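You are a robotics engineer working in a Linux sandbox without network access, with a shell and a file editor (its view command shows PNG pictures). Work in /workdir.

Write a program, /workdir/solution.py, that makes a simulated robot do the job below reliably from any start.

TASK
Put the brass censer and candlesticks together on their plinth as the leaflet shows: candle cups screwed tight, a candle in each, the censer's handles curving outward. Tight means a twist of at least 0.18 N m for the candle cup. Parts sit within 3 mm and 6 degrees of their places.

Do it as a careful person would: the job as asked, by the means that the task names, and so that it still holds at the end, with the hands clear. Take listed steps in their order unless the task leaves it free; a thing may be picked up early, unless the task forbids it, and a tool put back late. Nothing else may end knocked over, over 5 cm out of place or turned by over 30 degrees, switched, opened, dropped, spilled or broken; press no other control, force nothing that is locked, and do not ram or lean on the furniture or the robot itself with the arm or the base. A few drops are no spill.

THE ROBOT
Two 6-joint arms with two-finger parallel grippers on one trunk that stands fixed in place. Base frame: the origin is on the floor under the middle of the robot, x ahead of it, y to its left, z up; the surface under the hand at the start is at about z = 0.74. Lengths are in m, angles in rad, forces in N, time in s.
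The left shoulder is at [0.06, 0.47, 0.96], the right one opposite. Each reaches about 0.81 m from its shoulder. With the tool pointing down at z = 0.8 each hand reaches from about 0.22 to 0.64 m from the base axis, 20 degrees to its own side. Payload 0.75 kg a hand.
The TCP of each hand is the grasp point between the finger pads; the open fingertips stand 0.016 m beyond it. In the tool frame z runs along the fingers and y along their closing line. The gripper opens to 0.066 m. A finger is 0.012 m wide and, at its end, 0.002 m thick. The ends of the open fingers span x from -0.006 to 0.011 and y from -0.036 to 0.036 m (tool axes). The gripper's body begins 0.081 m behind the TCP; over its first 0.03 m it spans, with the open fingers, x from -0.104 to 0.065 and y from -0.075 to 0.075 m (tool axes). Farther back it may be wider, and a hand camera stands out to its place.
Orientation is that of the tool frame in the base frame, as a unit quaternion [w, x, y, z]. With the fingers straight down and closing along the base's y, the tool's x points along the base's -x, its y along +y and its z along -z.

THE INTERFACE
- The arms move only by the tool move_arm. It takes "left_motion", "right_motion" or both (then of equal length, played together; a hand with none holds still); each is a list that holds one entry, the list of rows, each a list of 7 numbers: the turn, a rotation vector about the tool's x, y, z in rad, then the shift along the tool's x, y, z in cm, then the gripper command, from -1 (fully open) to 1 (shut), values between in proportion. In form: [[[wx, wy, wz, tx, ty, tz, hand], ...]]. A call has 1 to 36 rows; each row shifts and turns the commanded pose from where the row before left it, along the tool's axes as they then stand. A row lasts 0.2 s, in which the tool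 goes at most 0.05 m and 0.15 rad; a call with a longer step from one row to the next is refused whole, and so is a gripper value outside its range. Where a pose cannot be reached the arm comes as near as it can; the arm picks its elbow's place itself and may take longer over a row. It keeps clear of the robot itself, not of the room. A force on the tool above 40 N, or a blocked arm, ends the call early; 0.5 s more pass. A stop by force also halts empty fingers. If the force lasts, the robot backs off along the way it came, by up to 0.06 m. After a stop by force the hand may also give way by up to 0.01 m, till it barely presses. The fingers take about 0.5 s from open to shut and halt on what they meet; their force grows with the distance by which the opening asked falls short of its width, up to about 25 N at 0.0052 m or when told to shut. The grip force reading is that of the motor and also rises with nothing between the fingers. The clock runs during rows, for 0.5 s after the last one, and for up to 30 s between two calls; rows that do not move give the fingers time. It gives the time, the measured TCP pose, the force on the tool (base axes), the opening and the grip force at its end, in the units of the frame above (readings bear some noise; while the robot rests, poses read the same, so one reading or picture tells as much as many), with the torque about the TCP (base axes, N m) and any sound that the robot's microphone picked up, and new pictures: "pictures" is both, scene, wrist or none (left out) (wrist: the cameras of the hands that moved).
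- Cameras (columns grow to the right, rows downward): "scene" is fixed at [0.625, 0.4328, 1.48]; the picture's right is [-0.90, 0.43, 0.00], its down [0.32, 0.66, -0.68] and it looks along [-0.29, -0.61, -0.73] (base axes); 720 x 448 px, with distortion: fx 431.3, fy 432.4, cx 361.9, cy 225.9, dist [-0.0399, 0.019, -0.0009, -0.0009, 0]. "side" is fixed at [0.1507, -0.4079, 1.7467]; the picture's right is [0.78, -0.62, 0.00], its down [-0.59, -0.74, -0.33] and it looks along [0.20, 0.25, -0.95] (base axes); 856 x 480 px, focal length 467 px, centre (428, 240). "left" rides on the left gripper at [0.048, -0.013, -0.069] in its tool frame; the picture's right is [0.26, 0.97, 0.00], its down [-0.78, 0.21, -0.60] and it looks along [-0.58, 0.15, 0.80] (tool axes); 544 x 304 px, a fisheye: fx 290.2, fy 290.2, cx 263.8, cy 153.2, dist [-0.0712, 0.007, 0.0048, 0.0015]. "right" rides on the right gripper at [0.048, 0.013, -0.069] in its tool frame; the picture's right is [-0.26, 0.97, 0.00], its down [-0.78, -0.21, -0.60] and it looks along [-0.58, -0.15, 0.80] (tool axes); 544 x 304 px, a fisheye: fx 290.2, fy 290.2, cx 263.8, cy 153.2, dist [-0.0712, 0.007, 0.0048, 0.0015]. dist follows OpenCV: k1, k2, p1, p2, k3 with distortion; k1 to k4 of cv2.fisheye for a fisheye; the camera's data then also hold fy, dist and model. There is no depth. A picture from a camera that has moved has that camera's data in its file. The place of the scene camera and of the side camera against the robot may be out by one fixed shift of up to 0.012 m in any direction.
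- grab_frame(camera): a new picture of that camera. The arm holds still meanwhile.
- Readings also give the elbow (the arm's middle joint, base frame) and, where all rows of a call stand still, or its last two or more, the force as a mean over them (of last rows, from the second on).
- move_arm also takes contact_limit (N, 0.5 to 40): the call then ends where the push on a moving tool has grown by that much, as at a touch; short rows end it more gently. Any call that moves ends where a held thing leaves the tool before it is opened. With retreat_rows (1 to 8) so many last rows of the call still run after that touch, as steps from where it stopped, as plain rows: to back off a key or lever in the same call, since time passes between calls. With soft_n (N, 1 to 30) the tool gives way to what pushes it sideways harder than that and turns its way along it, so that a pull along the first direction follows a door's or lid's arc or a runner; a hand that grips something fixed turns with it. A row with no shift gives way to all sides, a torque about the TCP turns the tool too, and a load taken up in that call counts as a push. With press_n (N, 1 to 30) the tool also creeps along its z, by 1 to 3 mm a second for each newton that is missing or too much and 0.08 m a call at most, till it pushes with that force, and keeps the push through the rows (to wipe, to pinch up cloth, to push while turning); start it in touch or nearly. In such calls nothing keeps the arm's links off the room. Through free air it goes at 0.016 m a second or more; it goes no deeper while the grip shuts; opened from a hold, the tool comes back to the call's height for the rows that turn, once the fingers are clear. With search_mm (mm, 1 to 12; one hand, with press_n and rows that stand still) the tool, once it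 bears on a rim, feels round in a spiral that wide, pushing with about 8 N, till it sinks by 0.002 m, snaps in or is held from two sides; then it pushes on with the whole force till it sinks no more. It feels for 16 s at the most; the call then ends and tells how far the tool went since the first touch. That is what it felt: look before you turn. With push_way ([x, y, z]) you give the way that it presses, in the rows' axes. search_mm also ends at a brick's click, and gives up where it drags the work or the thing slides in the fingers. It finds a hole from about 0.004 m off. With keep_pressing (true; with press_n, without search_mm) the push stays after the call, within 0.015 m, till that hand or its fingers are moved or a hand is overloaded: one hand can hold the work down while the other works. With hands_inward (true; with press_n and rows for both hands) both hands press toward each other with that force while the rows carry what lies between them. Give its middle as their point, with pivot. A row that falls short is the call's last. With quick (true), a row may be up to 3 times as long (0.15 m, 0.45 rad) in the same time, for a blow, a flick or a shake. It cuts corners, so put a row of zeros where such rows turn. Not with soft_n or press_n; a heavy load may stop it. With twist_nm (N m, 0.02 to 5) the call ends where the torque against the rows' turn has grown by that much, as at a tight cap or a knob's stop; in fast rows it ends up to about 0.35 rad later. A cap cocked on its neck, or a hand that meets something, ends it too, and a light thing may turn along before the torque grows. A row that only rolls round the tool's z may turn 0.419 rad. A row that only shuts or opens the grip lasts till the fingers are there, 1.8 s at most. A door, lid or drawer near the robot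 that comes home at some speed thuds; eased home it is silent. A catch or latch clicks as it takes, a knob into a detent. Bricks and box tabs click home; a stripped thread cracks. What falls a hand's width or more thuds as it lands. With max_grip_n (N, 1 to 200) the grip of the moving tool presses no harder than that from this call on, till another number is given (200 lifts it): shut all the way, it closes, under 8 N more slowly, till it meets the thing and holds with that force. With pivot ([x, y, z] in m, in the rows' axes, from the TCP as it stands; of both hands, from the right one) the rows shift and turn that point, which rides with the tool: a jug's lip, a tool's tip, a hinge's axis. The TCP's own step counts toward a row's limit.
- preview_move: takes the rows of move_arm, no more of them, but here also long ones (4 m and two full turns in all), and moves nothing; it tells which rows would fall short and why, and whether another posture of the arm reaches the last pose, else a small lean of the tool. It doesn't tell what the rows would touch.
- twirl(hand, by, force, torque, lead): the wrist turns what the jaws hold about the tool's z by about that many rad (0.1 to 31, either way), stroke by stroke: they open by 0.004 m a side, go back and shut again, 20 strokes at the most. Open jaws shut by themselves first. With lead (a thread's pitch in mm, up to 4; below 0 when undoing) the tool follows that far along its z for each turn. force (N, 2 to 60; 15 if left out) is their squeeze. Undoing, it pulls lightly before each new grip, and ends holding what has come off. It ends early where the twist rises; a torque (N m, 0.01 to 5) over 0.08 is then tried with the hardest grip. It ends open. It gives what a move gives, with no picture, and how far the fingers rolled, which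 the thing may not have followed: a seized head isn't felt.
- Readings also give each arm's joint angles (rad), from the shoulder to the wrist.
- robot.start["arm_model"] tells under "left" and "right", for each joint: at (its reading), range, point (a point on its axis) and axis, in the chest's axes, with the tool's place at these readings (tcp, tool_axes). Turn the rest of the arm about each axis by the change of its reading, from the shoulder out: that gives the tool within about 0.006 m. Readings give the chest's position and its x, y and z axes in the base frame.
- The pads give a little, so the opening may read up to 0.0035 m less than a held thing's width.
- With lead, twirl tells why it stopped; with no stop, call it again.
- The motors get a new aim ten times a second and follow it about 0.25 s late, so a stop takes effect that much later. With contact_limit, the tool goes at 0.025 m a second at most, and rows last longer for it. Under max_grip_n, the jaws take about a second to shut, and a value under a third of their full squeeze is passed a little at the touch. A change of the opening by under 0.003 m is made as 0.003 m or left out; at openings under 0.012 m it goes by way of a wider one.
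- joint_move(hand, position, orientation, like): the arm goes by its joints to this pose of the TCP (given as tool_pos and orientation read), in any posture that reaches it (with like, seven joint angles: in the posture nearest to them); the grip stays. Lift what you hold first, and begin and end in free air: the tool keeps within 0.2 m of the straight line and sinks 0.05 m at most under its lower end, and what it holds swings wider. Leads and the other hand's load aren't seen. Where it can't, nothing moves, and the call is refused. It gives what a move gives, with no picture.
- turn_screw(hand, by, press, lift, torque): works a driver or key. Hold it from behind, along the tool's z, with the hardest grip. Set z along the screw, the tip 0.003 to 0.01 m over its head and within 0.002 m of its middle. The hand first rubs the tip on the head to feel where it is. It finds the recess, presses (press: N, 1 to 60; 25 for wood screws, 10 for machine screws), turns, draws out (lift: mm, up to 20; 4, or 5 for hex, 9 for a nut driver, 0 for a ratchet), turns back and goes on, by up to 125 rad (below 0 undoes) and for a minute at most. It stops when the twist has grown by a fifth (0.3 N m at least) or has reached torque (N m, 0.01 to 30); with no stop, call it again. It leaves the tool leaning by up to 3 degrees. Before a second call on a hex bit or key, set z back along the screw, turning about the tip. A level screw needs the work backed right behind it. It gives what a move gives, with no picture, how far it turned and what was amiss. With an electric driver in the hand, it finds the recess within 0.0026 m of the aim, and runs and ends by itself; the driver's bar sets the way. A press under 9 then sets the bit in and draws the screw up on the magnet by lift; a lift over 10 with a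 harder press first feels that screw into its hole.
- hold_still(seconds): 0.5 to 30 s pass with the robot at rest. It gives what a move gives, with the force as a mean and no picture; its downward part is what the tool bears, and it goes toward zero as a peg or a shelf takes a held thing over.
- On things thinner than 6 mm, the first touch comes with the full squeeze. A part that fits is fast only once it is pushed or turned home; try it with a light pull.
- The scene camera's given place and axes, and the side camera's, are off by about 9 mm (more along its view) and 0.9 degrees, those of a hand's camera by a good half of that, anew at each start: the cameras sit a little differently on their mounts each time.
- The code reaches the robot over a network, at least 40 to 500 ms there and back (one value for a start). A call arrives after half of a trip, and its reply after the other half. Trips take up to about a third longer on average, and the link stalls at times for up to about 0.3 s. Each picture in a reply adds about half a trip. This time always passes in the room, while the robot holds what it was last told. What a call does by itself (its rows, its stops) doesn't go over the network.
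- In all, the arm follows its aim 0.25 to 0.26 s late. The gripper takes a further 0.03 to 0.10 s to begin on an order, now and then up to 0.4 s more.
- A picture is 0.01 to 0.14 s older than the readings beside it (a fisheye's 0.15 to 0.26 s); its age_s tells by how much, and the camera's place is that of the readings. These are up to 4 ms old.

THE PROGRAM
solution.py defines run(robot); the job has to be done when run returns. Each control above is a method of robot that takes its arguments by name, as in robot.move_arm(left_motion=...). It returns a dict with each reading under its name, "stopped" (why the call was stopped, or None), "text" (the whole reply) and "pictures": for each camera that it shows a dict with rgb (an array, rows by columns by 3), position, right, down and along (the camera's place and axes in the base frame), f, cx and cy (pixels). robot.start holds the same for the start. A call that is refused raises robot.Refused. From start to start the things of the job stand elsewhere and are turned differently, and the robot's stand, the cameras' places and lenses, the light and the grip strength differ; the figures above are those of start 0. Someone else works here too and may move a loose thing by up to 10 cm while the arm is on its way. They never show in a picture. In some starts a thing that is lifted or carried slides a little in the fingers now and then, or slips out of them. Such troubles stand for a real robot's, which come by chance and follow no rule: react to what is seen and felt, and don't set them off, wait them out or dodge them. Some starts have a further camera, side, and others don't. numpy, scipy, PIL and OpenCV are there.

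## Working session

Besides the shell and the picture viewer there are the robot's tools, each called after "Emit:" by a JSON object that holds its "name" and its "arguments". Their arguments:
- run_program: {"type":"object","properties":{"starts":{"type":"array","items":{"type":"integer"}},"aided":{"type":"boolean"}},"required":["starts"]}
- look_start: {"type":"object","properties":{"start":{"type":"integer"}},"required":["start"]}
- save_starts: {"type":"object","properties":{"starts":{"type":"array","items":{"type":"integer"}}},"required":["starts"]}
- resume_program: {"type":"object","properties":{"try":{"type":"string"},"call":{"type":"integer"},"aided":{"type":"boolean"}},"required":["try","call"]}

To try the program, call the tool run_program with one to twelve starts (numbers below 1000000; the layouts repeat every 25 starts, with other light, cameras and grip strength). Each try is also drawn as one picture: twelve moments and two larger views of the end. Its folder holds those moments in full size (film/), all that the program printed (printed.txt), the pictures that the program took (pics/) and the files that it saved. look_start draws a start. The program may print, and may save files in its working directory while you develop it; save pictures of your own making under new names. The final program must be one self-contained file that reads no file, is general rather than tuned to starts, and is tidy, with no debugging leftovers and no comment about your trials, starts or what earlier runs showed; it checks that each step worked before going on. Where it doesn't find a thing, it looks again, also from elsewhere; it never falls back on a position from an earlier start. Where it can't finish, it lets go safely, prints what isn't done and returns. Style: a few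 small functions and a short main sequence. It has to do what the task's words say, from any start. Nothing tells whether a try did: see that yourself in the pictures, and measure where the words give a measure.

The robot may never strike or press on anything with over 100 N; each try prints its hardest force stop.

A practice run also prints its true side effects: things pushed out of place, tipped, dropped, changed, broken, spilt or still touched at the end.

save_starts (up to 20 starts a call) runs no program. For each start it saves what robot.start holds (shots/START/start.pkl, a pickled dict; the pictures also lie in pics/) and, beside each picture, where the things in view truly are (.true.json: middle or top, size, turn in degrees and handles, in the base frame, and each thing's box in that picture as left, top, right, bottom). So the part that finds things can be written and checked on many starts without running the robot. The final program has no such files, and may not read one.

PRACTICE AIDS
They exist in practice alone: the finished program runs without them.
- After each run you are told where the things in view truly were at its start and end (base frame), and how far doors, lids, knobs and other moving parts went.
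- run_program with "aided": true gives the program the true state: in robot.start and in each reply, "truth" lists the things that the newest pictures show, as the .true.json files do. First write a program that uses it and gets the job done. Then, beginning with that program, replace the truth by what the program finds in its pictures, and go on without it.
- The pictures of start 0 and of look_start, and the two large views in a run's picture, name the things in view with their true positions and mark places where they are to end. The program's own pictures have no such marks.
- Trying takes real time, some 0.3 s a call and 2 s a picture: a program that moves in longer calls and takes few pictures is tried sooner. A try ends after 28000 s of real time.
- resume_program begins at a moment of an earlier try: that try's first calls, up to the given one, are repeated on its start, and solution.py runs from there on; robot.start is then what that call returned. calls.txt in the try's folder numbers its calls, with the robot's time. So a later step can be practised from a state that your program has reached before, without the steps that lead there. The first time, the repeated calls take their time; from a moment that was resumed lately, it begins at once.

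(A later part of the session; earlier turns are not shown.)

```bash
cd /workdir && cat src/i_find.py src/j_search.py src/k_handle.py
```

```text
# ---------------------------------------------------------------- finding things

def seeds(view, kind, places, others):
    """Poses among the places at which the kind's material fills its shape in the view, the best first."""
    shape, rated = kind.shape, []
    places = places[view.shows(places + shape.middle) & (length(places - view.eye) < 0.38 + shape.size / 3)]
    places = places[~hidden(view.eye, places + shape.middle + 0.2 * unit(places + shape.middle - view.eye), others)]
    for angle in np.arange(0, kind.period or 0.1, 25 * DEG) if len(places) else ():
        spokes = apply(frame(turn=UP * angle), shape.dots[::1 + len(shape.dots) // 30] - shape.middle)
        inside, around = (view.sample(view.matter[kind.matter], view.project(
            places[:, None] + shape.middle + reach * spokes)).mean(1) for reach in (0.6, 1.6))
        rated += [(rate, frame(place, UP * angle)) for rate, place in zip(inside - 0.4 * around, places) if rate > 0.35]
    return [pose for _, pose in sorted(rated, key=lambda pair: -pair[0])[:120]]


def guesses(view, kind, area, others):
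    """A few rough poses within the area (x range, y range) at which the kind's rim lies on the view's edges."""
    spacing = max(0.014, kind.shape.size / 5)
    level = TABLE if kind is PLINTH else TRAY
    places = np.stack(np.meshgrid(*(np.arange(*ends, spacing) for ends in area), [level]), -1).reshape(-1, 3)
    spread = spread_of(np.array([1, 1, 0]) * spacing / MM / 2.5, np.array([0, 0, 10 * bool(kind.period)]))
    rated, best = [], []
    for pose in seeds(view, kind, places, others):
        trace = Trace(view, kind, pose, others, most=60)
        if trace.rim.sum() >= 12:
            nudge = trace.seek(spread, 150)
            rated.append((trace.rate(nudge[None], 2.5)[0] * min(1, trace.extent / 120), nudged(pose, nudge)))
    for _, pose in sorted(rated, key=lambda pair: -pair[0]):
        if sum(length(pose[:3, 3] - other[:3, 3]) < spacing for other in best) < 1 + bool(kind.period):
            best.append(pose)
    return best[:6]


def merit(view, kind, found):
    """How sure a fit is of a thing that stands free: its edges met, its material, and enough of it in sight."""
    if found is None:
        return 0
    hull = cv2.convexHull(np.float32(view.project(apply(found.pose, kind.shape.dots))))
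    return found.met * found.border * min(1, found.extent / (0.75 * cv2.arcLength(hull, True)))


def matches(arm, view, kinds, area):
    """The merit, kind and pose of each likely thing in the view that is not known yet, the surest first."""
    world, found = arm.world, []
    others = [arm.fingers(), *world.bodies]
    for kind in kinds:
        for pose in guesses(view, kind, area, others):
            link = world.motion(arm, pose[:3, 3])
            spread = link @ world.cov @ link.T + spread_of(np.array([3, 3, 1.5]), np.array([0.3, 0.3, 4]))
            fitted = fit(view, kind, pose, spread, others)
            if (rate := merit(view, kind, fitted)) > 0.58:
                ray = fitted.pose[:3, 3] - view.eye
                place = view.eye + ray * (pose[2, 3] - view.eye[2]) / ray[2]
                found.append((rate, kind, frame(place, UP * heading(fitted.pose))))
            dbg('match', kind.name, pose[:2, 3] * 1000, round(float(rate), 2)) if rate > 0.45 else 0
    return sorted(found, key=lambda match: -match[0])


def covered(view, kind, pose, bodies):
    """Whether a known thing takes up the place of this one in the view."""
    middle = view.project(apply(pose, kind.shape.middle))
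    hulls = (cv2.convexHull(np.float32(view.project(body.dots))) for body in bodies if body.kind not in RACKED)
    return any(cv2.pointPolygonTest(hull, middle.tolist(), False) >= 0 for hull in hulls)


def missing(world, kinds):
    return [kind for kind in kinds if len(world.of_kind(kind)) < 1 + (kind in PAIRS)]


def discover(arm, view, kinds, area):
    """Notes the missing things that show in the view, and drops those seen only once that it belies."""
    world = arm.world
    for body in world.bodies:
        if body.seen is False and body.sightings < 2:
            dbg('forget', body.kind.name)
            world.forget(body)
    for _, kind, pose in matches(arm, view, missing(world, kinds), area):
        if missing(world, [kind]) and not covered(view, kind, pose, world.bodies):
            spread = spread_of(np.array([4, 4, 0.3 if kind is PLINTH else 1.5]), np.array([0.1, 0.1, 4]))
            body = world.put(Body(kind), None, pose, spread)
            if not world.measure(arm, view, body):
                world.forget(body)


def fill_rack(arm, view, rack):
    """Notes what stands in each of a rack's two holes, and which way round."""
    world, kind, spread = arm.world, RACKED[rack.kind], spread_of(np.array([1, 1, 0.7]), np.array([1.5, 1.5, 3]))
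    for side in (-30, 30):
        poses = [rack.pose @ frame(np.array([0, side, 2.5]) * MM, UP * turn) for turn in (0, np.pi)]
        if missing(world, [kind]) and all(length(b.place - poses[0][:3, 3]) > 0.02 for b in world.of_kind(kind)):
            fits = [fit(view, kind, pose, spread, [arm.fingers(), *world.bodies]) for pose in poses]
            rates = [found.met * found.border if found else 0 for found in fits]
            dbg('rack', kind.name, np.round(rates, 2))
            if max(rates) > 0.4:
                world.measure(arm, view, world.put(Body(kind), rack, poses[np.argmax(rates)], spread))


@dataclass
class Ground:
    """A part of the table with the kinds that stand there and the places (x, y, bearing) to look at it from."""
    side: str
    kinds: tuple
    area: tuple
    lookouts: tuple


MIDDLE = Ground('right', (PLINTH,), ((0.17, 0.72), (-0.45, 0)),
                ((0.36, -0.2, 0), (0.44, -0.2, 80), (0.48, -0.22, -10), (0.42, -0.25, -80)))
DARK_TRAY = Ground('right', CENSER_PARTS, ((0.17, 0.72), (-0.78, -0.35)),
                   ((0.40, -0.53, -90), (0.42, -0.56, 90), (0.45, -0.56, 0), (0.32, -0.56, 170)))
RED_TRAY = Ground('left', CANDLESTICK_PARTS, ((0.17, 0.72), (-0.12, 0.36)),
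                  ((0.40, -0.06, -70), (0.37, 0.1, 0), (0.44, 0.1, -90), (0.51, 0.11, -10), (0.43, 0.13, 70)))


def park(arm):
    look_at(arm, 0.40, 0.3 if arm.side == 'left' else -0.42, 0)


def tune(arm):
    """Learns where an arm's camera sits, and leaves it parked."""
    arm.anchor()
    pictures = []
    for bearing in (50, -50, 0):
        look_at(arm, 0.40, 0.2 if arm.side == 'left' else -0.35, bearing * DEG)
        pictures.append(arm.picture())
    arm.mount, share = fit_mount(arm.mount, arm.width, pictures)
    dbg('tuned', arm.side, arm.bias * 1000, share)
    park(arm)


def search(arm, ground, kinds):
    """Looks over a ground, from ever new places, until all of the kinds are found and seen twice."""
    world, draws = arm.world, np.random.default_rng(len(arm.world.slots))
    for rounds in range(3):
        for x, y, bearing in ground.lookouts + draws.normal(size=(len(ground.lookouts), 3)) * [0.02, 0.03, 25] * rounds:
            look_at(arm, x, y, bearing * DEG)
            discover(arm, arm.look(), kinds, ground.area)
            if not missing(world, kinds) and all(b.sightings > 1 for b in world.bodies if b.kind in kinds):
                return
    if missing(world, kinds):
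        raise Trouble('cannot find the ' + ', '.join(kind.name for kind in missing(world, kinds)))


def inspect_rack(arm, rack):
    """Looks along a rack from close by to note what stands in it."""
    for turn in sorted((90, -90, 60, -120), key=lambda turn: -np.cos(heading(rack.pose) + turn * DEG))[:3]:
        if missing(arm.world, [RACKED[rack.kind]]):
            look_at(arm, *rack.place[:2], heading(rack.pose) + turn * DEG, 0.15)
            fill_rack(arm, arm.look(), rack)


def bare_places(arm):
    """Places between the arms round which the pictures show only flat table or tray, and known things."""
    world, cell = arm.world, 0.004
    grid = np.stack(np.meshgrid(np.arange(0.15, 0.56, cell), np.arange(-0.2, 0.2, cell), [TABLE + 0.002]), -1)[:, :, 0]
    points, shown, rough = grid.reshape(-1, 3), False, False
    for x, y, bearing in ((0.33, 0.0, -90), (0.36, -0.02, -20), (0.30, 0.0, -150)):
        look_at(arm, x, y, bearing * DEG)
        view = arm.look()
        slope = length(np.concatenate([cv2.blur(s, (3, 3)) for s in view.slopes], -1)) / (view.colour.sum(-1) + 60)
        odd = np.uint8((slope > 0.022) | (cv2.blur(view.matter['wood'] + view.matter['cloth'], (7, 7)) < 0.5))
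        for body in world.bodies:
            cv2.fillConvexPoly(odd, hull := cv2.convexHull(np.int32(view.project(body.dots))), 0)
            cv2.polylines(odd, [hull], True, 0, 13)
        clear = view.shows(points) & ~arm.fingers(4 * MM).hides(view.eye, points) & (length(points - view.eye) < 0.45)
        odd = view.sample(cv2.dilate(odd, np.ones((3, 3))), view.project(grid)).ravel() > 0
        shown, rough = shown | clear, rough | clear & odd
    room = cv2.distanceTransform(np.pad(np.uint8(shown & ~rough).reshape(grid.shape[:2]), 1), cv2.DIST_L2, 5)
    np.savez('bare.npz', shown=shown.reshape(grid.shape[:2]), rough=rough.reshape(grid.shape[:2]), room=room)  # dbg
    return grid[(room[1:-1, 1:-1] * cell > 0.042) & (grid[..., 0] > Room(world).dots[:, 0].min() - 0.01)]


# ---------------------------------------------------------------- picking and placing

def grasp_of(kind, turn, pitch):
    """The hand's pose in a part's frame."""
    pinch = np.array([0 if kind is CUP else 2.5, 0, 8]) * MM
    return downward(np.array([kind.grip[0], 0, kind.grip[1]]) * MM, turn, pitch) @ frame(-pinch)


def opening_for(kind):
    return min(WIDEST, (kind.width + 16) * MM)


def strain(arm, room, pose, kind):
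    """How badly a hand pose suits for taking or leaving a part; under 1 is good, over 10 will not do."""
    joints, miss = arm.solve(pose)
    if miss > 1 * MM:
        return 20 + miss / MM
    miss = arm.solve(raised(pose, (kind.entry + 15) * MM), joints)[1]
    clearance = min(room.clearance(raised(pose, lift), hand_boxes(opening_for(kind))) for lift in (0, 0.02))
    return (3 * miss / MM + 12 * np.exp(-clearance / (3 * MM)) + 4 * max(0, 0.7 - joints[2])
            + 0.03 * joints[5] ** 2 + 0.1 * abs(joints[3]))


def turned(pose, period):
    """The pose turned about its z by each multiple of the period, or finely all round."""
    return [pose @ frame(turn=UP * turn) for turn in np.arange(0, 2 * np.pi - 0.1, period or 15 * DEG)]


def plan(arm, part, goals, across=None):
    """The grasp, and the one of the part's goal poses, that serve best, with their strain.

    At the goal the camera should look square to the direction across, where one is given.
    """
    room, kind, rated, best = Room(arm.world, part), part.kind, {}, (None, None, np.inf)

    def rate(pose, across=None):
        key = tuple(np.round(pose[:3].ravel(), 3))
        if key not in rated:
            rated[key] = strain(arm, room, pose, kind)
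        return rated[key] + (0 if across is None else (pose[:3, 0] @ across) ** 2)

    for pitch in np.array([0, 10, 20, 30, 40]) * DEG:
        for turn, blind in (kind.flats or dict.fromkeys(range(0, 360, 15), 0)).items():
            for grasp in [grasp_of(kind, turn * DEG, p) for p in ({pitch, -pitch} if kind.flats else [pitch])]:
                if (first := rate(part.pose @ grasp) + 6 * pitch + blind) < best[2]:
                    best = min([best] + [(grasp, goal, first + rate(goal @ grasp, across)) for goal in goals],
                               key=lambda option: option[2])
        if best[2] < 6 * pitch + 1.5:
            break
    dbg('plan', arm.side, kind.name, 'pitch %.0f strain %.1f' % ((np.pi - lean(best[0])) / DEG, best[2]))
    return best


def gripped(part, hand):
    """A part's pose once the closing fingers have centred and squared it."""
    local, kind = inverse(hand) @ part.pose, part.kind
    pinch = np.array([kind.grip[0], 0, kind.grip[1]]) * MM
    axes = local[:3, :3]
    axes = frame(turn=np.cross(axes[:, 2], unit(axes[:, 2] * [1, 0, 1])))[:3, :3] @ axes
    if kind.flats:
        normal = axes[:, np.argmax(abs(axes[1]))]
        axes = frame(turn=np.cross(normal, [0, np.sign(normal[1]), 0]))[:3, :3] @ axes
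    return hand @ frame(apply(local, pinch) * [1, 0, 1] - axes @ pinch, axes)


def pick(arm, part, grasp):
    """Takes a part and lifts it clear."""
    world, kind = arm.world, part.kind
    above = (kind.shape.high[2] - kind.grip[1] * MM) + 0.012
    arm.opening = opening_for(kind)
    travel(arm, arm.solve(raised(part.pose @ grasp, above + 0.04), stiff=0.1)[0])
    for height in (above + 0.012, above / 2, 0.001):
        arm.look()
        if not part.seen:
            raise Trouble(f'the {kind.name} is not where it was')
        arm.glide(raised(part.pose @ grasp, height), 0.3)
    arm.look()
    line_up(arm, np.zeros(3), (part.pose @ grasp)[:3, 3], 0.8 * MM)
    dbg('pick off', gap(part.pose @ grasp, arm.pose) * U)
    hand = arm.pose
    arm.relax()
    arm.set_opening(0, max_grip_n=12 if kind is CANDLE else 200)
    dbg('closed', arm.width / MM, arm.reply[arm.side + '_finger_force'], gap(arm.pose, hand) * U)
    if not -4 < arm.width / MM - kind.width < 3:
        raise Trouble(f'the {kind.name} is not between the fingers')
    world.put(part, arm, gripped(part, arm.pose), spread_of(np.array([0.7, 0.5, 0.4]), np.array([0.5, 0.5, 1])))
    before = part.local
    arm.look()
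    dbg('in hand', part.seen, gap(part.local, before) * U, arm.width / MM)
    arm.glide(raised(arm.pose, 0.035), 0.3)
    arm.look()
    dbg('in hand', part.seen, gap(part.local, before) * U, arm.width / MM)


def line_up(arm, tip, spot, tolerance):
    """Turns the waist and the wrist till the shoulder alone would bring a point of the hand onto the spot."""
    push = np.zeros(6)
    for _ in range(7):
        joints, point = arm.joints, apply(arm.pose, tip)
        moves = (lever(point - arm.place) @ arm.hand_at(joints)[1]) * [1, 1, 0, 0, 1, 0]
        step = np.linalg.lstsq(moves, spot - point)[0] * [1, 0, 1, 1, 1, 1]
        misses = abs(step) * length(moves.T)
        dbg('  line', (step * length(moves.T))[[0, 4]] * 1000)
        if length(misses) < tolerance:
            break
        push = np.where(misses > tolerance / 2, step + push * (push * step > 0), 0)
        arm.follow([joints + push], free=False)
        push = np.where(abs(arm.joints - joints) < 0.001, np.clip(push, -0.004, 0.004), 0)


def lower(arm, target, entry):
    """Lets the part in the hand down till it bears on something lightly; tells how high above its target.

    Till the part has entered, the shoulder works alone, since every other joint jerks it aside.
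    """
    part, stalls, axis = arm.load, 0, None
    while (height := part.place[2] - target[2, 3]) > -0.006 and stalls < 2:
        depth = 0.004 + 0.0015 * stalls
        if height > entry - 0.003 or height < 0.004:
            arm.follow([arm.joints + np.eye(6)[1] * depth / -arm.hand_at(arm.joints)[1][2, 1]], 0.2, free=False)
        else:
            axis = frame(part.place, target[:3, :3]) if axis is None else axis
            arm.glide(raised(axis, part.place[2] - depth - axis[2, 3]) @ inverse(part.local), 0.2, free=False)
        stalls = stalls + 1 if height - (part.place[2] - target[2, 3]) < 0.001 else 0
        dbg('  down', gap(part.pose, target) * U, ((arm.aim - arm.joints - arm.lag(arm.joints, arm.slack)) * 1000).round())
    return height


def insert(arm, parent, seat):
    """Brings the part in the hand onto its seat, a pose on the parent, trying again a little aside where it catches."""
    world, part = arm.world, arm.load
    kind, entry = part.kind, part.kind.entry * MM if parent else 0.005

    def target(height=0.0):
        return raised((parent.pose if parent else np.eye(4)) @ seat, height)

    def hand(height):
        return target(height) @ inverse(part.local)

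    ahead = frame(unit(hand(0)[:3, 0] * [1, 1, 0]) * -0.015)
    travel(arm, arm.solve(ahead @ hand(entry + 0.04), stiff=0.1)[0])
    arm.look()
    arm.glide(hand(entry + 0.022), 0.3)
    for attempt in range(12):
        aside = frame(0.5 * MM * np.sqrt(max(0, attempt - 1)) * np.array([np.cos(2.4 * attempt), np.sin(2.4 * attempt), 0]))
        for height in (0.012, 0.005) if attempt == 0 and parent else (0.005,):
            arm.look()
            arm.glide(aside @ hand(entry + height), 0.3)
            dbg('hover off', gap(part.pose, target(entry + height)) * U)
        if parent:
            arm.look()
            line_up(arm, part.local[:3, 3], (aside @ target(entry))[:3, 3], 0.5 * MM)
        height = lower(arm, target(), entry if parent else -np.inf)
        arm.relax()
        arm.look()
        dbg('lowered', attempt, gap(part.pose, target()) * U)
        if not parent or height < min(0.003, entry / 2) or kind is CUP:
            return
        arm.glide(hand(entry + 0.012), 0.3, free=False)
    raise Trouble(f'the {kind.name} does not go in')


def release(arm, parent, seat):
    world, part = arm.world, arm.load
    kind, target = part.kind, (parent.pose if parent else np.eye(4)) @ seat
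    arm.set_opening(opening_for(kind))
    world.put(part, parent, part.pose, spread_of(0.7, 1))
    arm.look()
    arm.glide(raised(arm.pose, kind.shape.high[2] - kind.grip[1] * MM + 0.035), 0.4)
    arm.look()
    off = gap(part.pose, (parent.pose if parent else np.eye(4)) @ seat)
    dbg('left', part.seen, off * U)
    flat = frame(part.place - UP * off[2] * bool(parent), UP * heading(part.pose))
    world.put(part, parent, flat, spread_of(np.array([0.7, 0.7, 0.7]), np.array([0.2, 0.2, 1])))


def place(arm, parent, seat):
    insert(arm, parent, seat)
    if not (parent and arm.load.kind is CUP):
        release(arm, parent, seat)
```

```bash
cd /workdir && cat src/m_job.py src/z_harness.py tmp/exp.py tmp/d.sh tmp/lk.py tmp/fake.py tmp/dev.py
```

```text
# ---------------------------------------------------------------- the job

class Job:
    def __init__(self, robot):
        self.world = World()
        self.left, self.right = self.arms = [Arm(robot, self.world, side) for side in ('left', 'right')]
        self.fitted, self.bare = [], None

    def survey(self):
        """Finds the plinth, all parts, and room to pass a part from hand to hand."""
        for arm in self.arms:
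            tune(arm)
        for arm, grounds in ((self.right, (MIDDLE, DARK_TRAY)), (self.left, (RED_TRAY,))):
            for ground in grounds:
                search(arm, ground, ground.kinds)
            inspect_rack(arm, self.world.of_kind(grounds[-1].kinds[-1])[0])
            if arm is self.left:
                self.bare = bare_places(arm)
            park(arm)
        self.fitted = self.world.of_kind(PLINTH)

    def free_seats(self, kind):
        """The bearers, and the poses on them, that still lack a part of this kind."""
        seat = frame(np.array([kind.seat[0], 0, kind.seat[1]]) * MM)
        seats = [(bearer, frame(turn=UP * turn) @ seat) for bearer in self.fitted if bearer.kind is kind.bearer
                 for turn in ((0, np.pi) if kind.seat[0] else (0,))]
        return [(bearer, seat) for bearer, seat in seats
                if all(length(part.place - apply(bearer.pose, seat[:3, 3])) > 0.02
                       for part in self.fitted if part.kind is kind)]

    def loose(self, kind):
        return [part for part in self.world.of_kind(kind) if part not in self.fitted]

    def find(self, kind):
        arm, ground = (self.right, DARK_TRAY) if ORDER.index(kind) < ORDER.index(FOOT) else (self.left, RED_TRAY)
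        rack = [rack for rack in RACKED if RACKED[rack] is kind]
        if rack:
            inspect_rack(arm, self.world.of_kind(rack[0])[0])
        else:
            search(arm, ground, [kind])
        if not self.loose(kind):
            raise Trouble(f'cannot find the {kind.name}')

    def recover(self):
        for arm in self.arms:
            if arm.load and arm.width > (arm.load.kind.width - 4) * MM:
                raise Trouble('holding')
            if arm.load:
                self.world.forget(arm.load)
            arm.set_opening(0.04)
            park(arm)
            arm.set_opening(WIDEST)

    def pass_over(self, part):
        """The left hand sets a part down where the right hand reaches it."""
        dots = Room(self.world, part).dots
        room = KDTree(dots[:, :2]).query(self.bare[:, :2])[0]
        stretch = np.max([length(self.bare - arm.shoulder) for arm in self.arms], 0)
        spot = frame(self.bare[np.argmin(stretch + 3 * np.maximum(0.06 - room, 0))])
        dbg('spot', spot[:3, 3] * 1000)
        grasp, goal, _ = plan(self.left, part, turned(spot @ frame(turn=UP * heading(part.pose)), 0))
        if self.right.place[1] > -0.3:
            park(self.right)
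        pick(self.left, part, grasp)
        place(self.left, None, goal)
        park(self.left)

    def fit_one(self, kind, bearer, seat):
        """Brings a loose part of the kind to its seat."""
        if not self.loose(kind):
            self.find(kind)
        loose = self.loose(kind)
        part = min(loose, key=lambda part: length(part.place - self.right.shoulder))
        across = self.fitted[0].pose[:3, 0] if kind.bearer is PLINTH else None
        grasp, goal, cost = plan(self.right, part, turned(bearer.pose @ seat, kind.period), across)
        if kind.bearer is not BOWL and part.place[1] > -0.15 and (cost > 3 or lean(grasp) < np.pi - 0.1):
            self.pass_over(part)
            grasp, goal, cost = plan(self.right, part, turned(bearer.pose @ seat, kind.period), across)
        seat = inverse(bearer.pose) @ goal
        pick(self.right, part, grasp)
        place(self.right, bearer, seat)
        self.fitted.append(part)


def run(robot):
    job = Job(robot)
    if not job.fitted:
        job.survey()
    for kind in ORDER:
        for _ in range(5):
            if seats := job.free_seats(kind):
                save_state(kind.name, job, robot)  # dbg
                try:
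                    job.fit_one(kind, *seats[0])
                    if kind is CUP: return save_state('cup on', job, robot)  # dbg
                except Trouble as trouble:
                    dbg('TROUBLE', trouble)
                    job.recover()
    park(job.right)
import pickle, time, os, io, traceback
np.set_printoptions(suppress=True, linewidth=220, precision=2)
U = np.array([1e3, 1e3, 1e3, 57.3, 57.3, 57.3])
LOG, LOOKS, BASE = [], [0], [0]
def dbg(*a):
    with open('dbg.txt', 'a') as f: print('[%d]' % (BASE[0] + len(LOG)), *a, file=f)
def short(b): return b.kind.name.split()[-1][:4]
class Spy:
    def __init__(s, robot): s.robot, s.start, s.Refused = robot, robot.start, robot.Refused
    def __getattr__(s, name):
        def call(**kw):
            r = getattr(s.robot, name)(**kw)
            LOG.append((name, kw, {k: v for k, v in r.items() if k != 'pictures'}))
            if r.get('stopped'): dbg('STOP', name, r['stopped'])
            if 'sound' in r and r['sound']: dbg('SOUND', r['sound'])
            return r
        return call
_study = World.study
def study(self, arm, view):
    before = arm.camera; n = BASE[0] + len(LOG)
    _study(self, arm, view)
    held = arm.load
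    dbg('look', arm.side[0], (gap(arm.camera, before) * U).round(1), ' '.join('%s%s%d/%d' % (short(b), '+' if b.seen else '!', b.found.met * 100, b.found.border * 100) for b in self.bodies if b.seen is False or b.seen and (b.parent is not None or length(b.place - arm.place) < .09)))
    ids = {b: i for i, b in enumerate(self.bodies)}
    pickle.dump(dict(n=n, side=arm.side, png=cv2.imencode('.png', view.lens['rgb'])[1], lens={k: v for k, v in view.lens.items() if k != 'rgb'}, camera=arm.camera, before=before, hand=arm.pose, width=arm.width,
        joints=arm.joints, slack=arm.slack, aim=arm.aim, errors=arm.errors, read=arm.read,
        bodies=[(b.kind.name, b.pose, b.seen, 'hand' if b.parent is arm else ids.get(b.parent), b.local) for b in self.bodies]), open('look_%04d.pkl' % n, 'wb'))
World.study = study
def _names(): return {id(v): k for k, v in globals().items() if isinstance(v, (Kind, type))}
def save_state(tag, state, robot):
    names = _names(); names[id(robot)] = 'robot'
    class P(pickle.Pickler):
        def persistent_id(s, o): return names.get(id(o))
    for a in state.arms: a.reply = {k: v for k, v in a.reply.items() if k != 'pictures'}
    P(open('state_%04d.pkl' % (BASE[0] + len(LOG)), 'wb')).dump(state); dbg('state saved', tag)
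def load_state(data, robot):
    class Q(pickle.Unpickler):
        def persistent_load(s, k): return robot if k == 'robot' else globals()[k]
    return Q(io.BytesIO(data)).load()
def run(robot):
    t = time.time()
    try: main(Spy(robot))
    except Exception: dbg(traceback.format_exc()); print(traceback.format_exc()[-400:])
    pickle.dump(({k: v for k, v in robot.start.items()}, LOG), open('log.pkl', 'wb')); print('real %.0f s, cpu %.0f s, calls %d' % (time.time() - t, time.process_time(), len(LOG)))
RESUME = None
def resumed(robot):
    if RESUME is None: return Job(robot)
    BASE[0] = RESUME[1]
    return load_state(open('/workdir/runs/%s/state_%04d.pkl' % RESUME, 'rb').read(), robot)
def main(robot):
    job = resumed(robot); arm = job.right; world = job.world
    cup = arm.load
    arm.note(robot.start)
    pan = [b for b in job.fitted if b.kind is PAN and length(b.place[:2] - cup.place[:2]) < .02][0]
    foot = pan.parent
    seat = frame(UP * CUP.seat[1] * MM)
    def rel(): return apply(inverse(foot.pose), cup.place) * 1000
    def show(tag):
        dbg(tag, 'cup', rel(), 'j', (arm.joints * 1000).round(), 'lag', ((arm.aim - arm.joints) * 1000).round(), 'w %.1f' % (arm.width * 1000), 'M', arm.reply['right_moment'], 'F', arm.reply['right_contact_force'], arm.reply['stopped'])
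    def roll(to, speed=1, **o):
        arm.aim = arm.aim.copy()
        rows = []
        whole = to - arm.aim[5]
        aims = []
        n = int(abs(whole) / (0.13)) + 1
        for i in range(n):
            arm.aim = arm.aim + np.eye(6)[5] * whole / n
            aims.append(arm.aim)
        return arm.send([arm.chain(a)[0] for a in aims + aims[-1:]], **o)
    arm.glide(raised(arm.pose, .02), .3, free=False)
    arm.look()
    arm.follow([np.r_[arm.joints[:5], -2.6]])
    arm.look()
    for k in range(4):
        goal = foot.pose @ frame(UP * CUP.seat[1] * MM, UP * (heading(cup.pose) - heading(foot.pose)))
        insert(arm, foot, inverse(foot.pose) @ goal)
        show('in')
        if rel()[2] - 93.1 < 7.3: break
    for stroke in range(7):
        arm.follow([arm.joints + np.eye(6)[1] * 0.004 / -arm.hand_at(arm.joints)[1][2, 1]], 0.2, free=False)
        show('pressed')
        tight = False
        for to in np.linspace(arm.joints[5], 2.8, 9)[1:]:
            ok = roll(to, twist_nm=0.25)
            show('roll')
            if not ok: tight = True; break
        arm.look(); show('looked')
        if tight: break
        if rel()[2] - 93.1 > 7.3: break
        arm.relax()
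        arm.set_opening(0.034)
        show('open')
        roll(-2.8)
        arm.set_opening(0)
        show('shut')
        arm.look(); show('looked')
    if tight:
        arm.relax(); show('relaxed')
        for k in range(6):
            arm.aim = arm.aim + np.eye(6)[5] * 0.03
            arm.send([arm.chain(arm.aim)[0]] * 3); show('more')
            if abs(arm.reply['right_moment'][2]) > .45: break
    arm.relax()
    arm.set_opening(0.04)
    world.put(cup, foot, cup.pose, spread_of(1, 1))
    arm.look()
    arm.glide(raised(arm.pose, .03), .3); arm.look(); show('end')
    arm.glide(frame(unit(arm.pose[:3, 0] * [1, 1, 0]) * -0.03) @ arm.pose, .3); arm.look(); show('end')
#!/bin/bash
# d.sh run from to
awk -v a=${2:-0} -v b=${3:-99999} '{n=$1; gsub(/[\[\]]/,"",n); if (n+0>=a && n+0<=b || $1 !~ /^\[/) print}' /workdir/runs/$1*/dbg.txt | grep -v "match\|travel h" | sed -E 's/ +/ /g; s/\[ /[/g; s/([0-9]\.[0-9])[0-9]+/\1/g' | cut -c1-150
# python tmp/lk.py run n1 n2 ... [-z] [-raw]: overlays of looks
from dev import *
KINDS={k.name:k for k in list(globals().values()) if isinstance(k,Kind)}
def load_look(f):
    d=pickle.load(open(f,'rb'));d['lens']['rgb']=cv2.imdecode(d['png'],1);v=View(d['lens'],d['camera'])
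    h=Fingers(d['hand'],d['width'],1.2*MM);bs=[]
    for name,pose,seen,par,loc in d['bodies']:
        b=Body(KINDS[name]);b.local=pose;b.seen=seen;b.par=par;bs.append(b)
        if par=='hand': b.pads=Fingers(d['hand'],max(d['width'],b.kind.width*MM)+1.2*MM,0)
    return d,v,h,bs
if __name__=='__main__':
    run=glob.glob(f'/workdir/runs/{sys.argv[1]}*')[0];ims=[];z='-z' in sys.argv
    for n in sys.argv[2:]:
        if n[0]=='-': continue
        d,v,h,bs=load_look(f'{run}/look_{int(n):04d}.pkl')
        sc=2.4 if z else 1.2
        for things in ([[]] if '-raw' in sys.argv else [[],[h]+bs] if '-both' in sys.argv else [[h]+bs]):
            im=overlay(v,things,sc,n)
            if z: im=np.ascontiguousarray(im[0:430,int(165*sc):int(165*sc)+500]);cv2.putText(im,n,(3,14),0,.5,(0,255,255))
            ims.append(im)
    mont(ims,min(len(ims),3 if z else 2))
# perfect-tracking stand-in without pictures, for smoke tests
import os,sys,pickle,numpy as np
os.makedirs('/tmp/fake',exist_ok=True);os.chdir('/tmp/fake');os.system('rm -f *')
G={};exec(compile(open('/workdir/solution.py').read(),'solution.py','exec'),G)
class Fake:
    class Refused(Exception): pass
    def __init__(s,n):
        s.start=pickle.load(open(f'/workdir/shots/{n}/start.pkl','rb'));s.r=dict(s.start);s.L={h:G['Linkage'](s.start,h) for h in('left','right')};s.C={h:l.chain(l.joints)[0] for h,l in s.L.items()}
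    def out(s,h):
        l=s.L[h];l.joints,m=l.solve(s.C[h],l.joints);T=l.chain(l.joints)[0];*x,w=G['Rotation'].from_matrix(T[:3,:3]).as_quat()
        s.r=dict(s.r,**{h+'_tool_pos':T[:3,3].round(4),h+'_orientation':np.round([w,*x],3),h+'_joint angles':np.insert(l.joints,2,0).round(3)});return s.r
    def move_arm(s,**k):
        for h in s.L:
            if h+'_motion' in k:
                assert 0<len(k[h+'_motion'][0])<=36
                for r in k[h+'_motion'][0]:
                    assert np.linalg.norm(r[:3])<=.15 and np.linalg.norm(r[3:6])<=5 and abs(r[6])<=1
                    s.C[h]=s.C[h]@G['frame'](np.array(r[3:6])/100,r[:3]);s.r[h+'_gripper_width']=(1-r[6])*.033;o=s.out(h)
        return o
    def joint_move(s,hand,position,orientation,like=None):
        w,*x=orientation;s.C[hand]=G['frame'](position,G['Rotation'].from_quat([*x,w]).as_matrix());return s.out(hand)
    def grab_frame(s,camera): return s.r
G['run'](Fake(int(sys.argv[1]) if len(sys.argv)>1 else 0))
import sys,pickle,json,glob,time; sys.path.insert(0,'/workdir/tmp')
from util import *
for f in sorted(glob.glob('/workdir/src/[a-y]_*.py')): exec(compile(open(f).read(),f,'exec'))
np.set_printoptions(suppress=True,linewidth=220,precision=2)
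from lay import truth
U=np.array([1e3,1e3,1e3,57.3,57.3,57.3])
def overlay(view,things,sc=2,label='',gam=.7):
    im=bgr(view.lens,label,sc,gam)
    for b in things:
        if not isinstance(b,Body): continue
        try: t=Trace(view,b.kind,b.pose,[getattr(b,'pads',o) if isinstance(o,Fingers) else o for o in things if o is not b])
        except Exception as e: continue
        col={True:(0,255,0),False:(0,0,255),None:(255,0,255)}[b.seen]
        for q,r in zip((t.pixels+.5)*sc-.5,t.rim): cv2.circle(im,(int(round(q[0])),int(round(q[1]))),1 if sc>1.7 else 0,col if r else (255,160,0),-1)
    return im
VERB=[0]
def dbg(*a):
    if VERB[0]: print('   ',*a)
```

View /workdir/start0/pics/000_side.png

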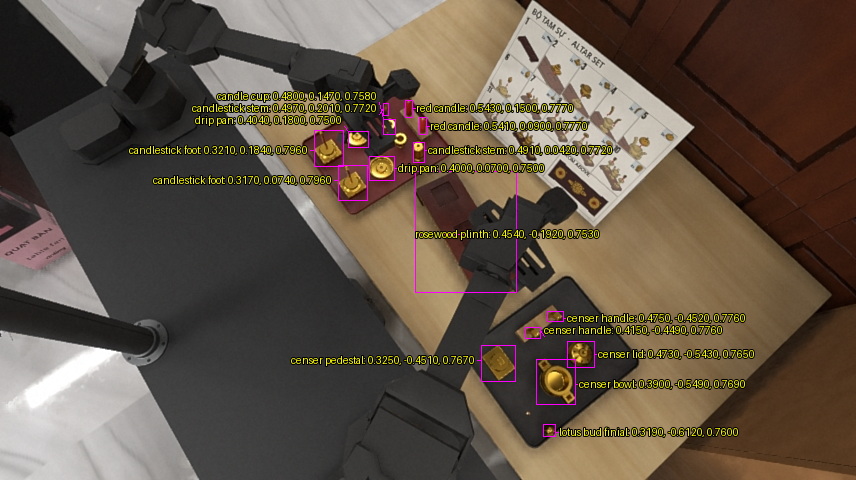

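```bash
cd /workdir && sed -i 's/^/ /;s/^ //' tmp/d.sh && bash tmp/d.sh 016 700 1090 | grep -v "  line\|  down" | head -150
```

```text
[703] look r [0.2 -0.2 -0.1 -0.4 0. 0.1] pede+73/99 foot+73/92 stem+59/72
[705] look r [-0.3 -0.1 1.5 0.1 0.2 -0.1] foot+73/89 stem+60/72
[706] hover off [0.5 -0.3 -0.1 0.1 -0.2 -0.2]
[707] look r [0.1 -0.5 1.3 0.1 0.1 0. ] foot+71/84 stem+63/69
[708] hover off [-0.7 0.5 0.3 0.0 -0.0 -0.2 ]
[709] look r [-0.2 -0.4 0.7 0.1 0.1 -0. ] foot+73/89 stem+64/69
[709] line [-0.5 -2.3]
[710] line [0.6 -0.9 ]
[711] line [-0.3 0.2]
[712] down [-0.3 1.2 75.8 -0.0 -0. 0.1 ] [-2. -0. -6. 4. 7. -3.]
[713] down [-1.3 0.8 71.9 -0.3 0.3 0.0] [-2. 1. -8. 4. 8. -3.]
[714] down [-0.9 0.6 68.1 -0.1 0.0 0.1] [-1. 0. 2. 3. -5. -1.]
[715] down [-0.6 0.3 66.9 -0.1 0.0 0.1] [-1. 3. 7. 3. -10. -1.]
[716] down [-0.2 0.5 66.8 0.1 -0.0 -0.2] [1. 4. 7. -2. -12. 2.]
[717] down [-0. 0.8 66.7 -0.1 -0.4 -0.2] [-1. 10. 5. 8. -5. -8.]
[719] look r [-0.1 -0.4 0.1 0.1 0.1 -0.1] foot+73/90 stem+62/69
[719] lowered 0 [-0.3 0.5 66.7 0.0 -0.4 -0.2]
[721] look r [0.2 0.1 0.6 0.1 0.1 0. ] foot+73/83 stem+63/67
[722] hover off [-0.8 0.1 -0.9 0.0 0.1 -0.1]
[723] look r [0.3 0.1 0.4 -0. 0.1 -0. ] foot+74/87 stem+63/70
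[723] line [-0.2 -1.6]
[724] line [0.3 0.1]
[725] down [0.0 -0.4 74.9 -0.1 0.3 -0.1] [1. -0. -4. -2. 5. -4.]
[726] down [-0.9 -0.8 71.1 -0.3 0.7 -0.1] [1. -0. -6. -2. 7. -2.]
[727] down [-0.8 -0.8 66.9 -0.0 -0.1 0.0] [1. 3. -3. 0. 3. -0.]
[728] down [0.0 -0.5 66.1 0.0 -0.5 -0.0] [1. 8. 1. 1. 0. -1.]
[729] down [0.2 -0.3 66.1 0.2 -0.6 -0.0] [-1. 13. 1. 4. -2. -4.]
[731] look r [-0.4 -0.1 0.8 0. 0.1 0.1] foot+74/88 stem+62/71
[731] lowered 1 [-0.6 -0.4 66.9 0.0 -0.5 0.0]
[733] look r [0.3 0.1 0.7 0. 0.1 -0.1] foot+74/85 stem+65/69
[734] hover off [-0.4 -0.4 -0.2 0.0 0.0 -0.0]
[735] look r [0.2 0.1 0.5 -0. 0. -0. ] foot+73/86 stem+61/65
[735] line [-0.2 -1.5]
[736] line [-0.2 -1.5]
[737] line [-0.0 0.8]
[738] line [-0.0 -0.7]
[739] line [0.1 0.3]
[740] down [1.4 0.1 76.1 0.2 -0.2 -0.4] [1. 3. -9. -0. 7. -5.]
[741] down [0.1 -0.5 71.6 -0.1 0.4 -0.4] [1. -0. -9. -0. 5. -5.]
[742] down [0.1 -0.6 66.8 -0.0 -0.0 0.3 ] [1. -1. -1. -1. 3. 5.]
[743] down [1.7 -0.4 66.5 0.1 -0.6 0.0] [1. 9. 3. 2. -0. -2.]
[744] down [0.8 -0.7 62.0 -0. -0.4 -0.1] [-1. 4. -6. 2. 6. -5.]
[745] down [0.0 -0.1 58.5 0.1 -0.1 0.3] [-1. 0. -6. -1. 1. 4.]
[746] down [0.8 -1.3 55.0 -0.1 -0.3 -0.2] [1. 6. -5. 4. 6. -6.]
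[747] down [0.3 -0.3 50.9 0.2 -0.3 0.2] [1. 2. -2. 1. 7. 1.]
[748] down [0.8 -0.5 48.3 0.0 -0.1 -0.5] [1. 2. 1. 3. -0. -5.]
[749] down [0.8 -0.0 44.8 0.2 -0.3 0.2] [1. 3. -5. -5. 6. 4.]
[750] down [1.3 0.1 41.6 0.2 -0.3 -0.1] [2. 3. -5. -1. 4. 1.]
[751] down [0.7 -0.2 37.8 0.0 -0.0 0.4] [1. 0. 0. 1. 3. 6.]
[752] down [1.1 -0.8 34.3 -0.2 -0.2 0.0] [1. -0. 2. 3. -0. 1.]
[753] down [1.2 -0.2 30.7 0.1 -0.1 0.0] [-0. -0. 3. -1. 1. -0.]
[754] down [1.4 -0.2 28.0 0.1 -0.1 0.0] [1. 1. 3. -1. -1. 3.]
[755] down [1.5 0.3 25.1 -0.0 -0.3 -0.1] [-2. 2. 3. 5. -1. -4.]
[756] down [1.2 -0.0 21.9 0.1 -0.2 -0.0] [-0. -1. 1. -2. 4. 1.]
[757] down [1.2 0.1 18.4 0.0 -0.2 0.1] [-0. 0. 1. 3. 3. 1.]
[758] down [0.9 -0.4 14.2 0.2 -0.0 0.1 ] [2. 0. 0. -4. 2. 3.]
[759] down [0.8 -0.3 10.9 -0.0 -0.3 -0.0] [-1. 1. 1. 3. 1. -1.]
[760] down [1.0 -0.4 6.5 0.1 -0.1 0.1] [-0. 1. -1. -3. 5. 3.]
[761] down [0.8 0.7 2.4 0.0 -0.1 -0.1] [-2. -1. 1. 6. 3. -6.]
[762] down [0.0 0.2 0.3 -0.1 -0.1 0.1] [-2. 5. 1. 6. 7. -3.]
[763] down [0.2 0.2 0.1 -0.0 -0.2 0.0] [-2. 10. 1. 6. 8. -3.]
[764] down [0.3 0.2 0.0 -0.0 -0.2 0.0] [-2. 13. 1. 6. 8. -3.]
[766] look r [-1. -0.2 0.1 -0. 0.2 -0.3] foot+68/89 stem+55/66
[766] lowered 2 [-0.5 -0.2 0.1 -0.1 0.0 -0.2 ]
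[768] look r [-0.6 -0.5 -0. 0.1 -0.2 0.2] foot+67/86 stem+63/73
[770] look r [-0.5 -0. 0.8 0. -0.2 0.1] foot+74/90 stem+68/83
[770] left True [-0.4 -0.0 0.0 -0.2 1.4 -0.3]
[770] state saved drip pan
[770] plan right drip pan pitch 20 strain 2.3
[770] spot [278. -40. 742.]
[770] plan left drip pan pitch 0 strain 0.3
[776] look l [2.2 -2.4 -1. 0.2 -0.2 0. ] pan+68/93 cand+85/92
[778] look l [0.1 -0.6 -0.6 0.1 -0.3 0.2] pan+61/96
[780] look l [-0.3 -0.5 -0.5 0.2 -0.2 -0. ] pan+55/91 cup+59/72
[782] look l [-0.2 -0.3 -0.1 0.2 -0.1 0. ] pan+55/89 cup+64/80
[782] line [-0.3 -0.5]
[782] pick off [0.7 -0.4 0.6 -0.2 -0.0 -0.2]
[784] closed 57.3 24.9 [-0.3 -0.1 0.1 0.1 -0.0 0.0]
[785] look l [-0. 0.1 -0.3 0.1 -0.1 -0. ] pan!51/93 cup+63/79
[785] in hand False [0. 0. 0. 0. 0. 0.] 57.3
[787] look l [0.5 -1. -0.6 -0.2 -0.1 0. ] pan!51/91
[787] in hand False [0. 0. 0. 0. 0. 0.] 57.3
[791] look l [-1.5 1.9 -0.5 -1.1 0.3 0.7] pan+64/80
[793] look l [0.3 -0.1 0.7 -0.1 -0.1 0. ] pan+64/79
[794] hover off [-0.1 -0.0 1.9 0.2 0.0 0.1]
[795] down [0.7 -2.5 10.4 -0.3 -0.1 0.1] [1. 3. 6. -2. 4. -4.]
[796] down [-0.0 -0.9 6.8 -0.2 -0.0 0.1] [1. 7. -5. -2. 13. -4.]
[797] down [-0.3 -0.1 6.4 0. 0.0 -0.3] [1. 7. -5. -2. 9. 3.]
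[798] down [-0.9 1.2 3.9 0.3 0.0 -0.3] [1. 5. -5. -2. 8. 3.]
[799] down [-0.9 1.1 3.6 0.3 0.1 -0.3] [1. 5. -5. -2. 6. 3.]
[800] down [-0.8 1.0 3.6 0.3 0.1 -0.3] [1. 10. -3. -2. 6. 3.]
[802] look l [0. 0. 0. 0. 0. 0.] pan+63/77
[802] lowered 0 [-0.9 1.0 3.7 0.4 0.1 -0.1]
[804] look l [-0. -0.2 -0. 0. -0. 0. ] pan+64/84
[806] look l [-0.3 0.2 0.2 0.3 -0.2 0.1] pan+74/86
[806] left True [-0.6 1.2 3.9 -0.3 0.0 -0.1]
[809] plan right drip pan pitch 0 strain 0.1
[812] look r [1.3 -0.1 1. -0.1 0.1 -0.4] pan+75/88
[814] look r [0.4 -0.1 0.3 -0.1 0. -0.2] pan+76/91
[816] look r [-0.1 -0.3 0.7 -0. -0.1 0. ] pan+69/76
[818] look r [-0. -0.1 0.2 -0. -0. 0. ] pan+70/79
[818] line [2.0 1.3]
[819] line [-0.3 1.1]
[820] line [-0.3 1.1]
[821] line [-1.2 0.7]
[822] line [0.6 0.7]
[823] line [0.7 0.5]
[824] line [-0.6 0.0]
[824] pick off [0.5 -0.3 -0.1 0.5 -0.0 -0.2]
[826] closed 55.6 24.7 [0.3 0.5 -0.0 0.2 -0.1 0.0]
[827] look r [0.1 -0.1 0.1 0. -0.1 0. ] pan+66/79
[827] in hand True [-0.5 0.1 -0.1 -0.2 -0.0 -0. ] 55.6
[829] look r [0.7 -0.2 -0.4 -0. 0.2 -0. ] pan+69/79
[829] in hand True [-0.5 0.2 -0.1 -0.2 -0.1 -0. ] 55.6
[833] look r [-0.9 0.7 -1.1 -0.2 0. -0.6] pan+65/77 foot+71/85
[835] look r [-0.1 0.5 1.3 -0.1 0. -0.2] pan+65/74 foot+74/90
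[836] hover off [-0.6 0.4 -0.6 0.0 0.1 0.1]
[837] look r [-0.6 -0.5 0.3 0.1 0. -0.1] hand+83/93 pan+60/72 foot+73/89
[838] hover off [0.4 -0.9 -0.4 -0.0 0.0 -0.1]
[839] look r [0.1 -0.2 0.2 -0. 0. -0. ] hand+77/98 pan+63/82 foot+71/91
[839] line [1.3 -1.3]
[840] line [-0.0 -0.7 ]
[841] line [-0.0 -0.7]
[842] line [-0.2 1.2]
[843] line [-0.2 -0.3]
[844] down [-0.2 0.6 20.6 -0.4 0.2 0.0] [-1. -5. -1. 3. -4. -5.]
[845] down [-0.6 0.2 14.6 -0.8 0.4 -0.0] [-3. -2. -5. 3. 1. -7.]
[846] down [-0.0 1.2 14.2 0.1 -0.2 0.0] [1. 3. 6. 1. -2. -2.]
[847] down [0.4 1.4 14.0 0.4 -0.3 0.0] [-1. 9. 0. -1. 3. -0.]
[849] look r [-0.4 -0.1 -0.1 -0. 0. -0.2] hand+84/99 pan+64/86 foot+71/85
[849] lowered 0 [0.2 1.3 13.9 0.3 -0.5 -0.1]
[851] look r [0.1 -0. 0.2 -0. 0. -0. ] hand+79/98 pan+63/79 foot+71/86
[852] hover off [1.3 -0.0 1.0 -0. -0.1 -0.0]
[853] look r [0.2 -0. 0.3 0.1 0. -0.1] hand+79/98 pan+62/76 foot+70/87
[853] line [0.9 -0.1]
[854] line [0.8 -0.4 ]
[855] line [-0.7 -0.3]
[856] line [0.9 0.0]
[857] line [0.7 0.4]
[858] line [-1.7 -1.9]
[859] line [0.0 0.4]
[860] down [1.4 -0.0 21.2 0.2 0.0 0.3] [2. 0. -11. -5. 9. 6.]
[861] down [1.3 -0.7 17.7 -0.1 0.4 0.0] [2. 2. -11. -4. 9. 3.]
[862] down [2. 0.2 14.5 -0.0 -0.0 0.2] [-1. -7. 14. 1. -12. 2.]
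[863] down [1.9 0.1 13.9 0.2 -0.3 -0.2] [-1. 7. -1. 1. 3. -6.]
[864] down [1.7 0.2 13.8 0.5 -0.5 -0.2] [-1. 11. -4. 1. 6. -3.]
[866] look r [-0.3 -0. -0.1 -0. 0. -0.1] hand+86/100 pan+63/84 foot+70/86
[866] lowered 1 [1.5 0.2 13.6 0.6 -0.6 -0.2]
[868] look r [0.1 0.1 0.5 -0. 0.1 -0.1] hand+72/98 pan+64/82 foot+72/89
[869] hover off [0.1 -1.0 -1.3 -0.1 -0.0 0.0]
```

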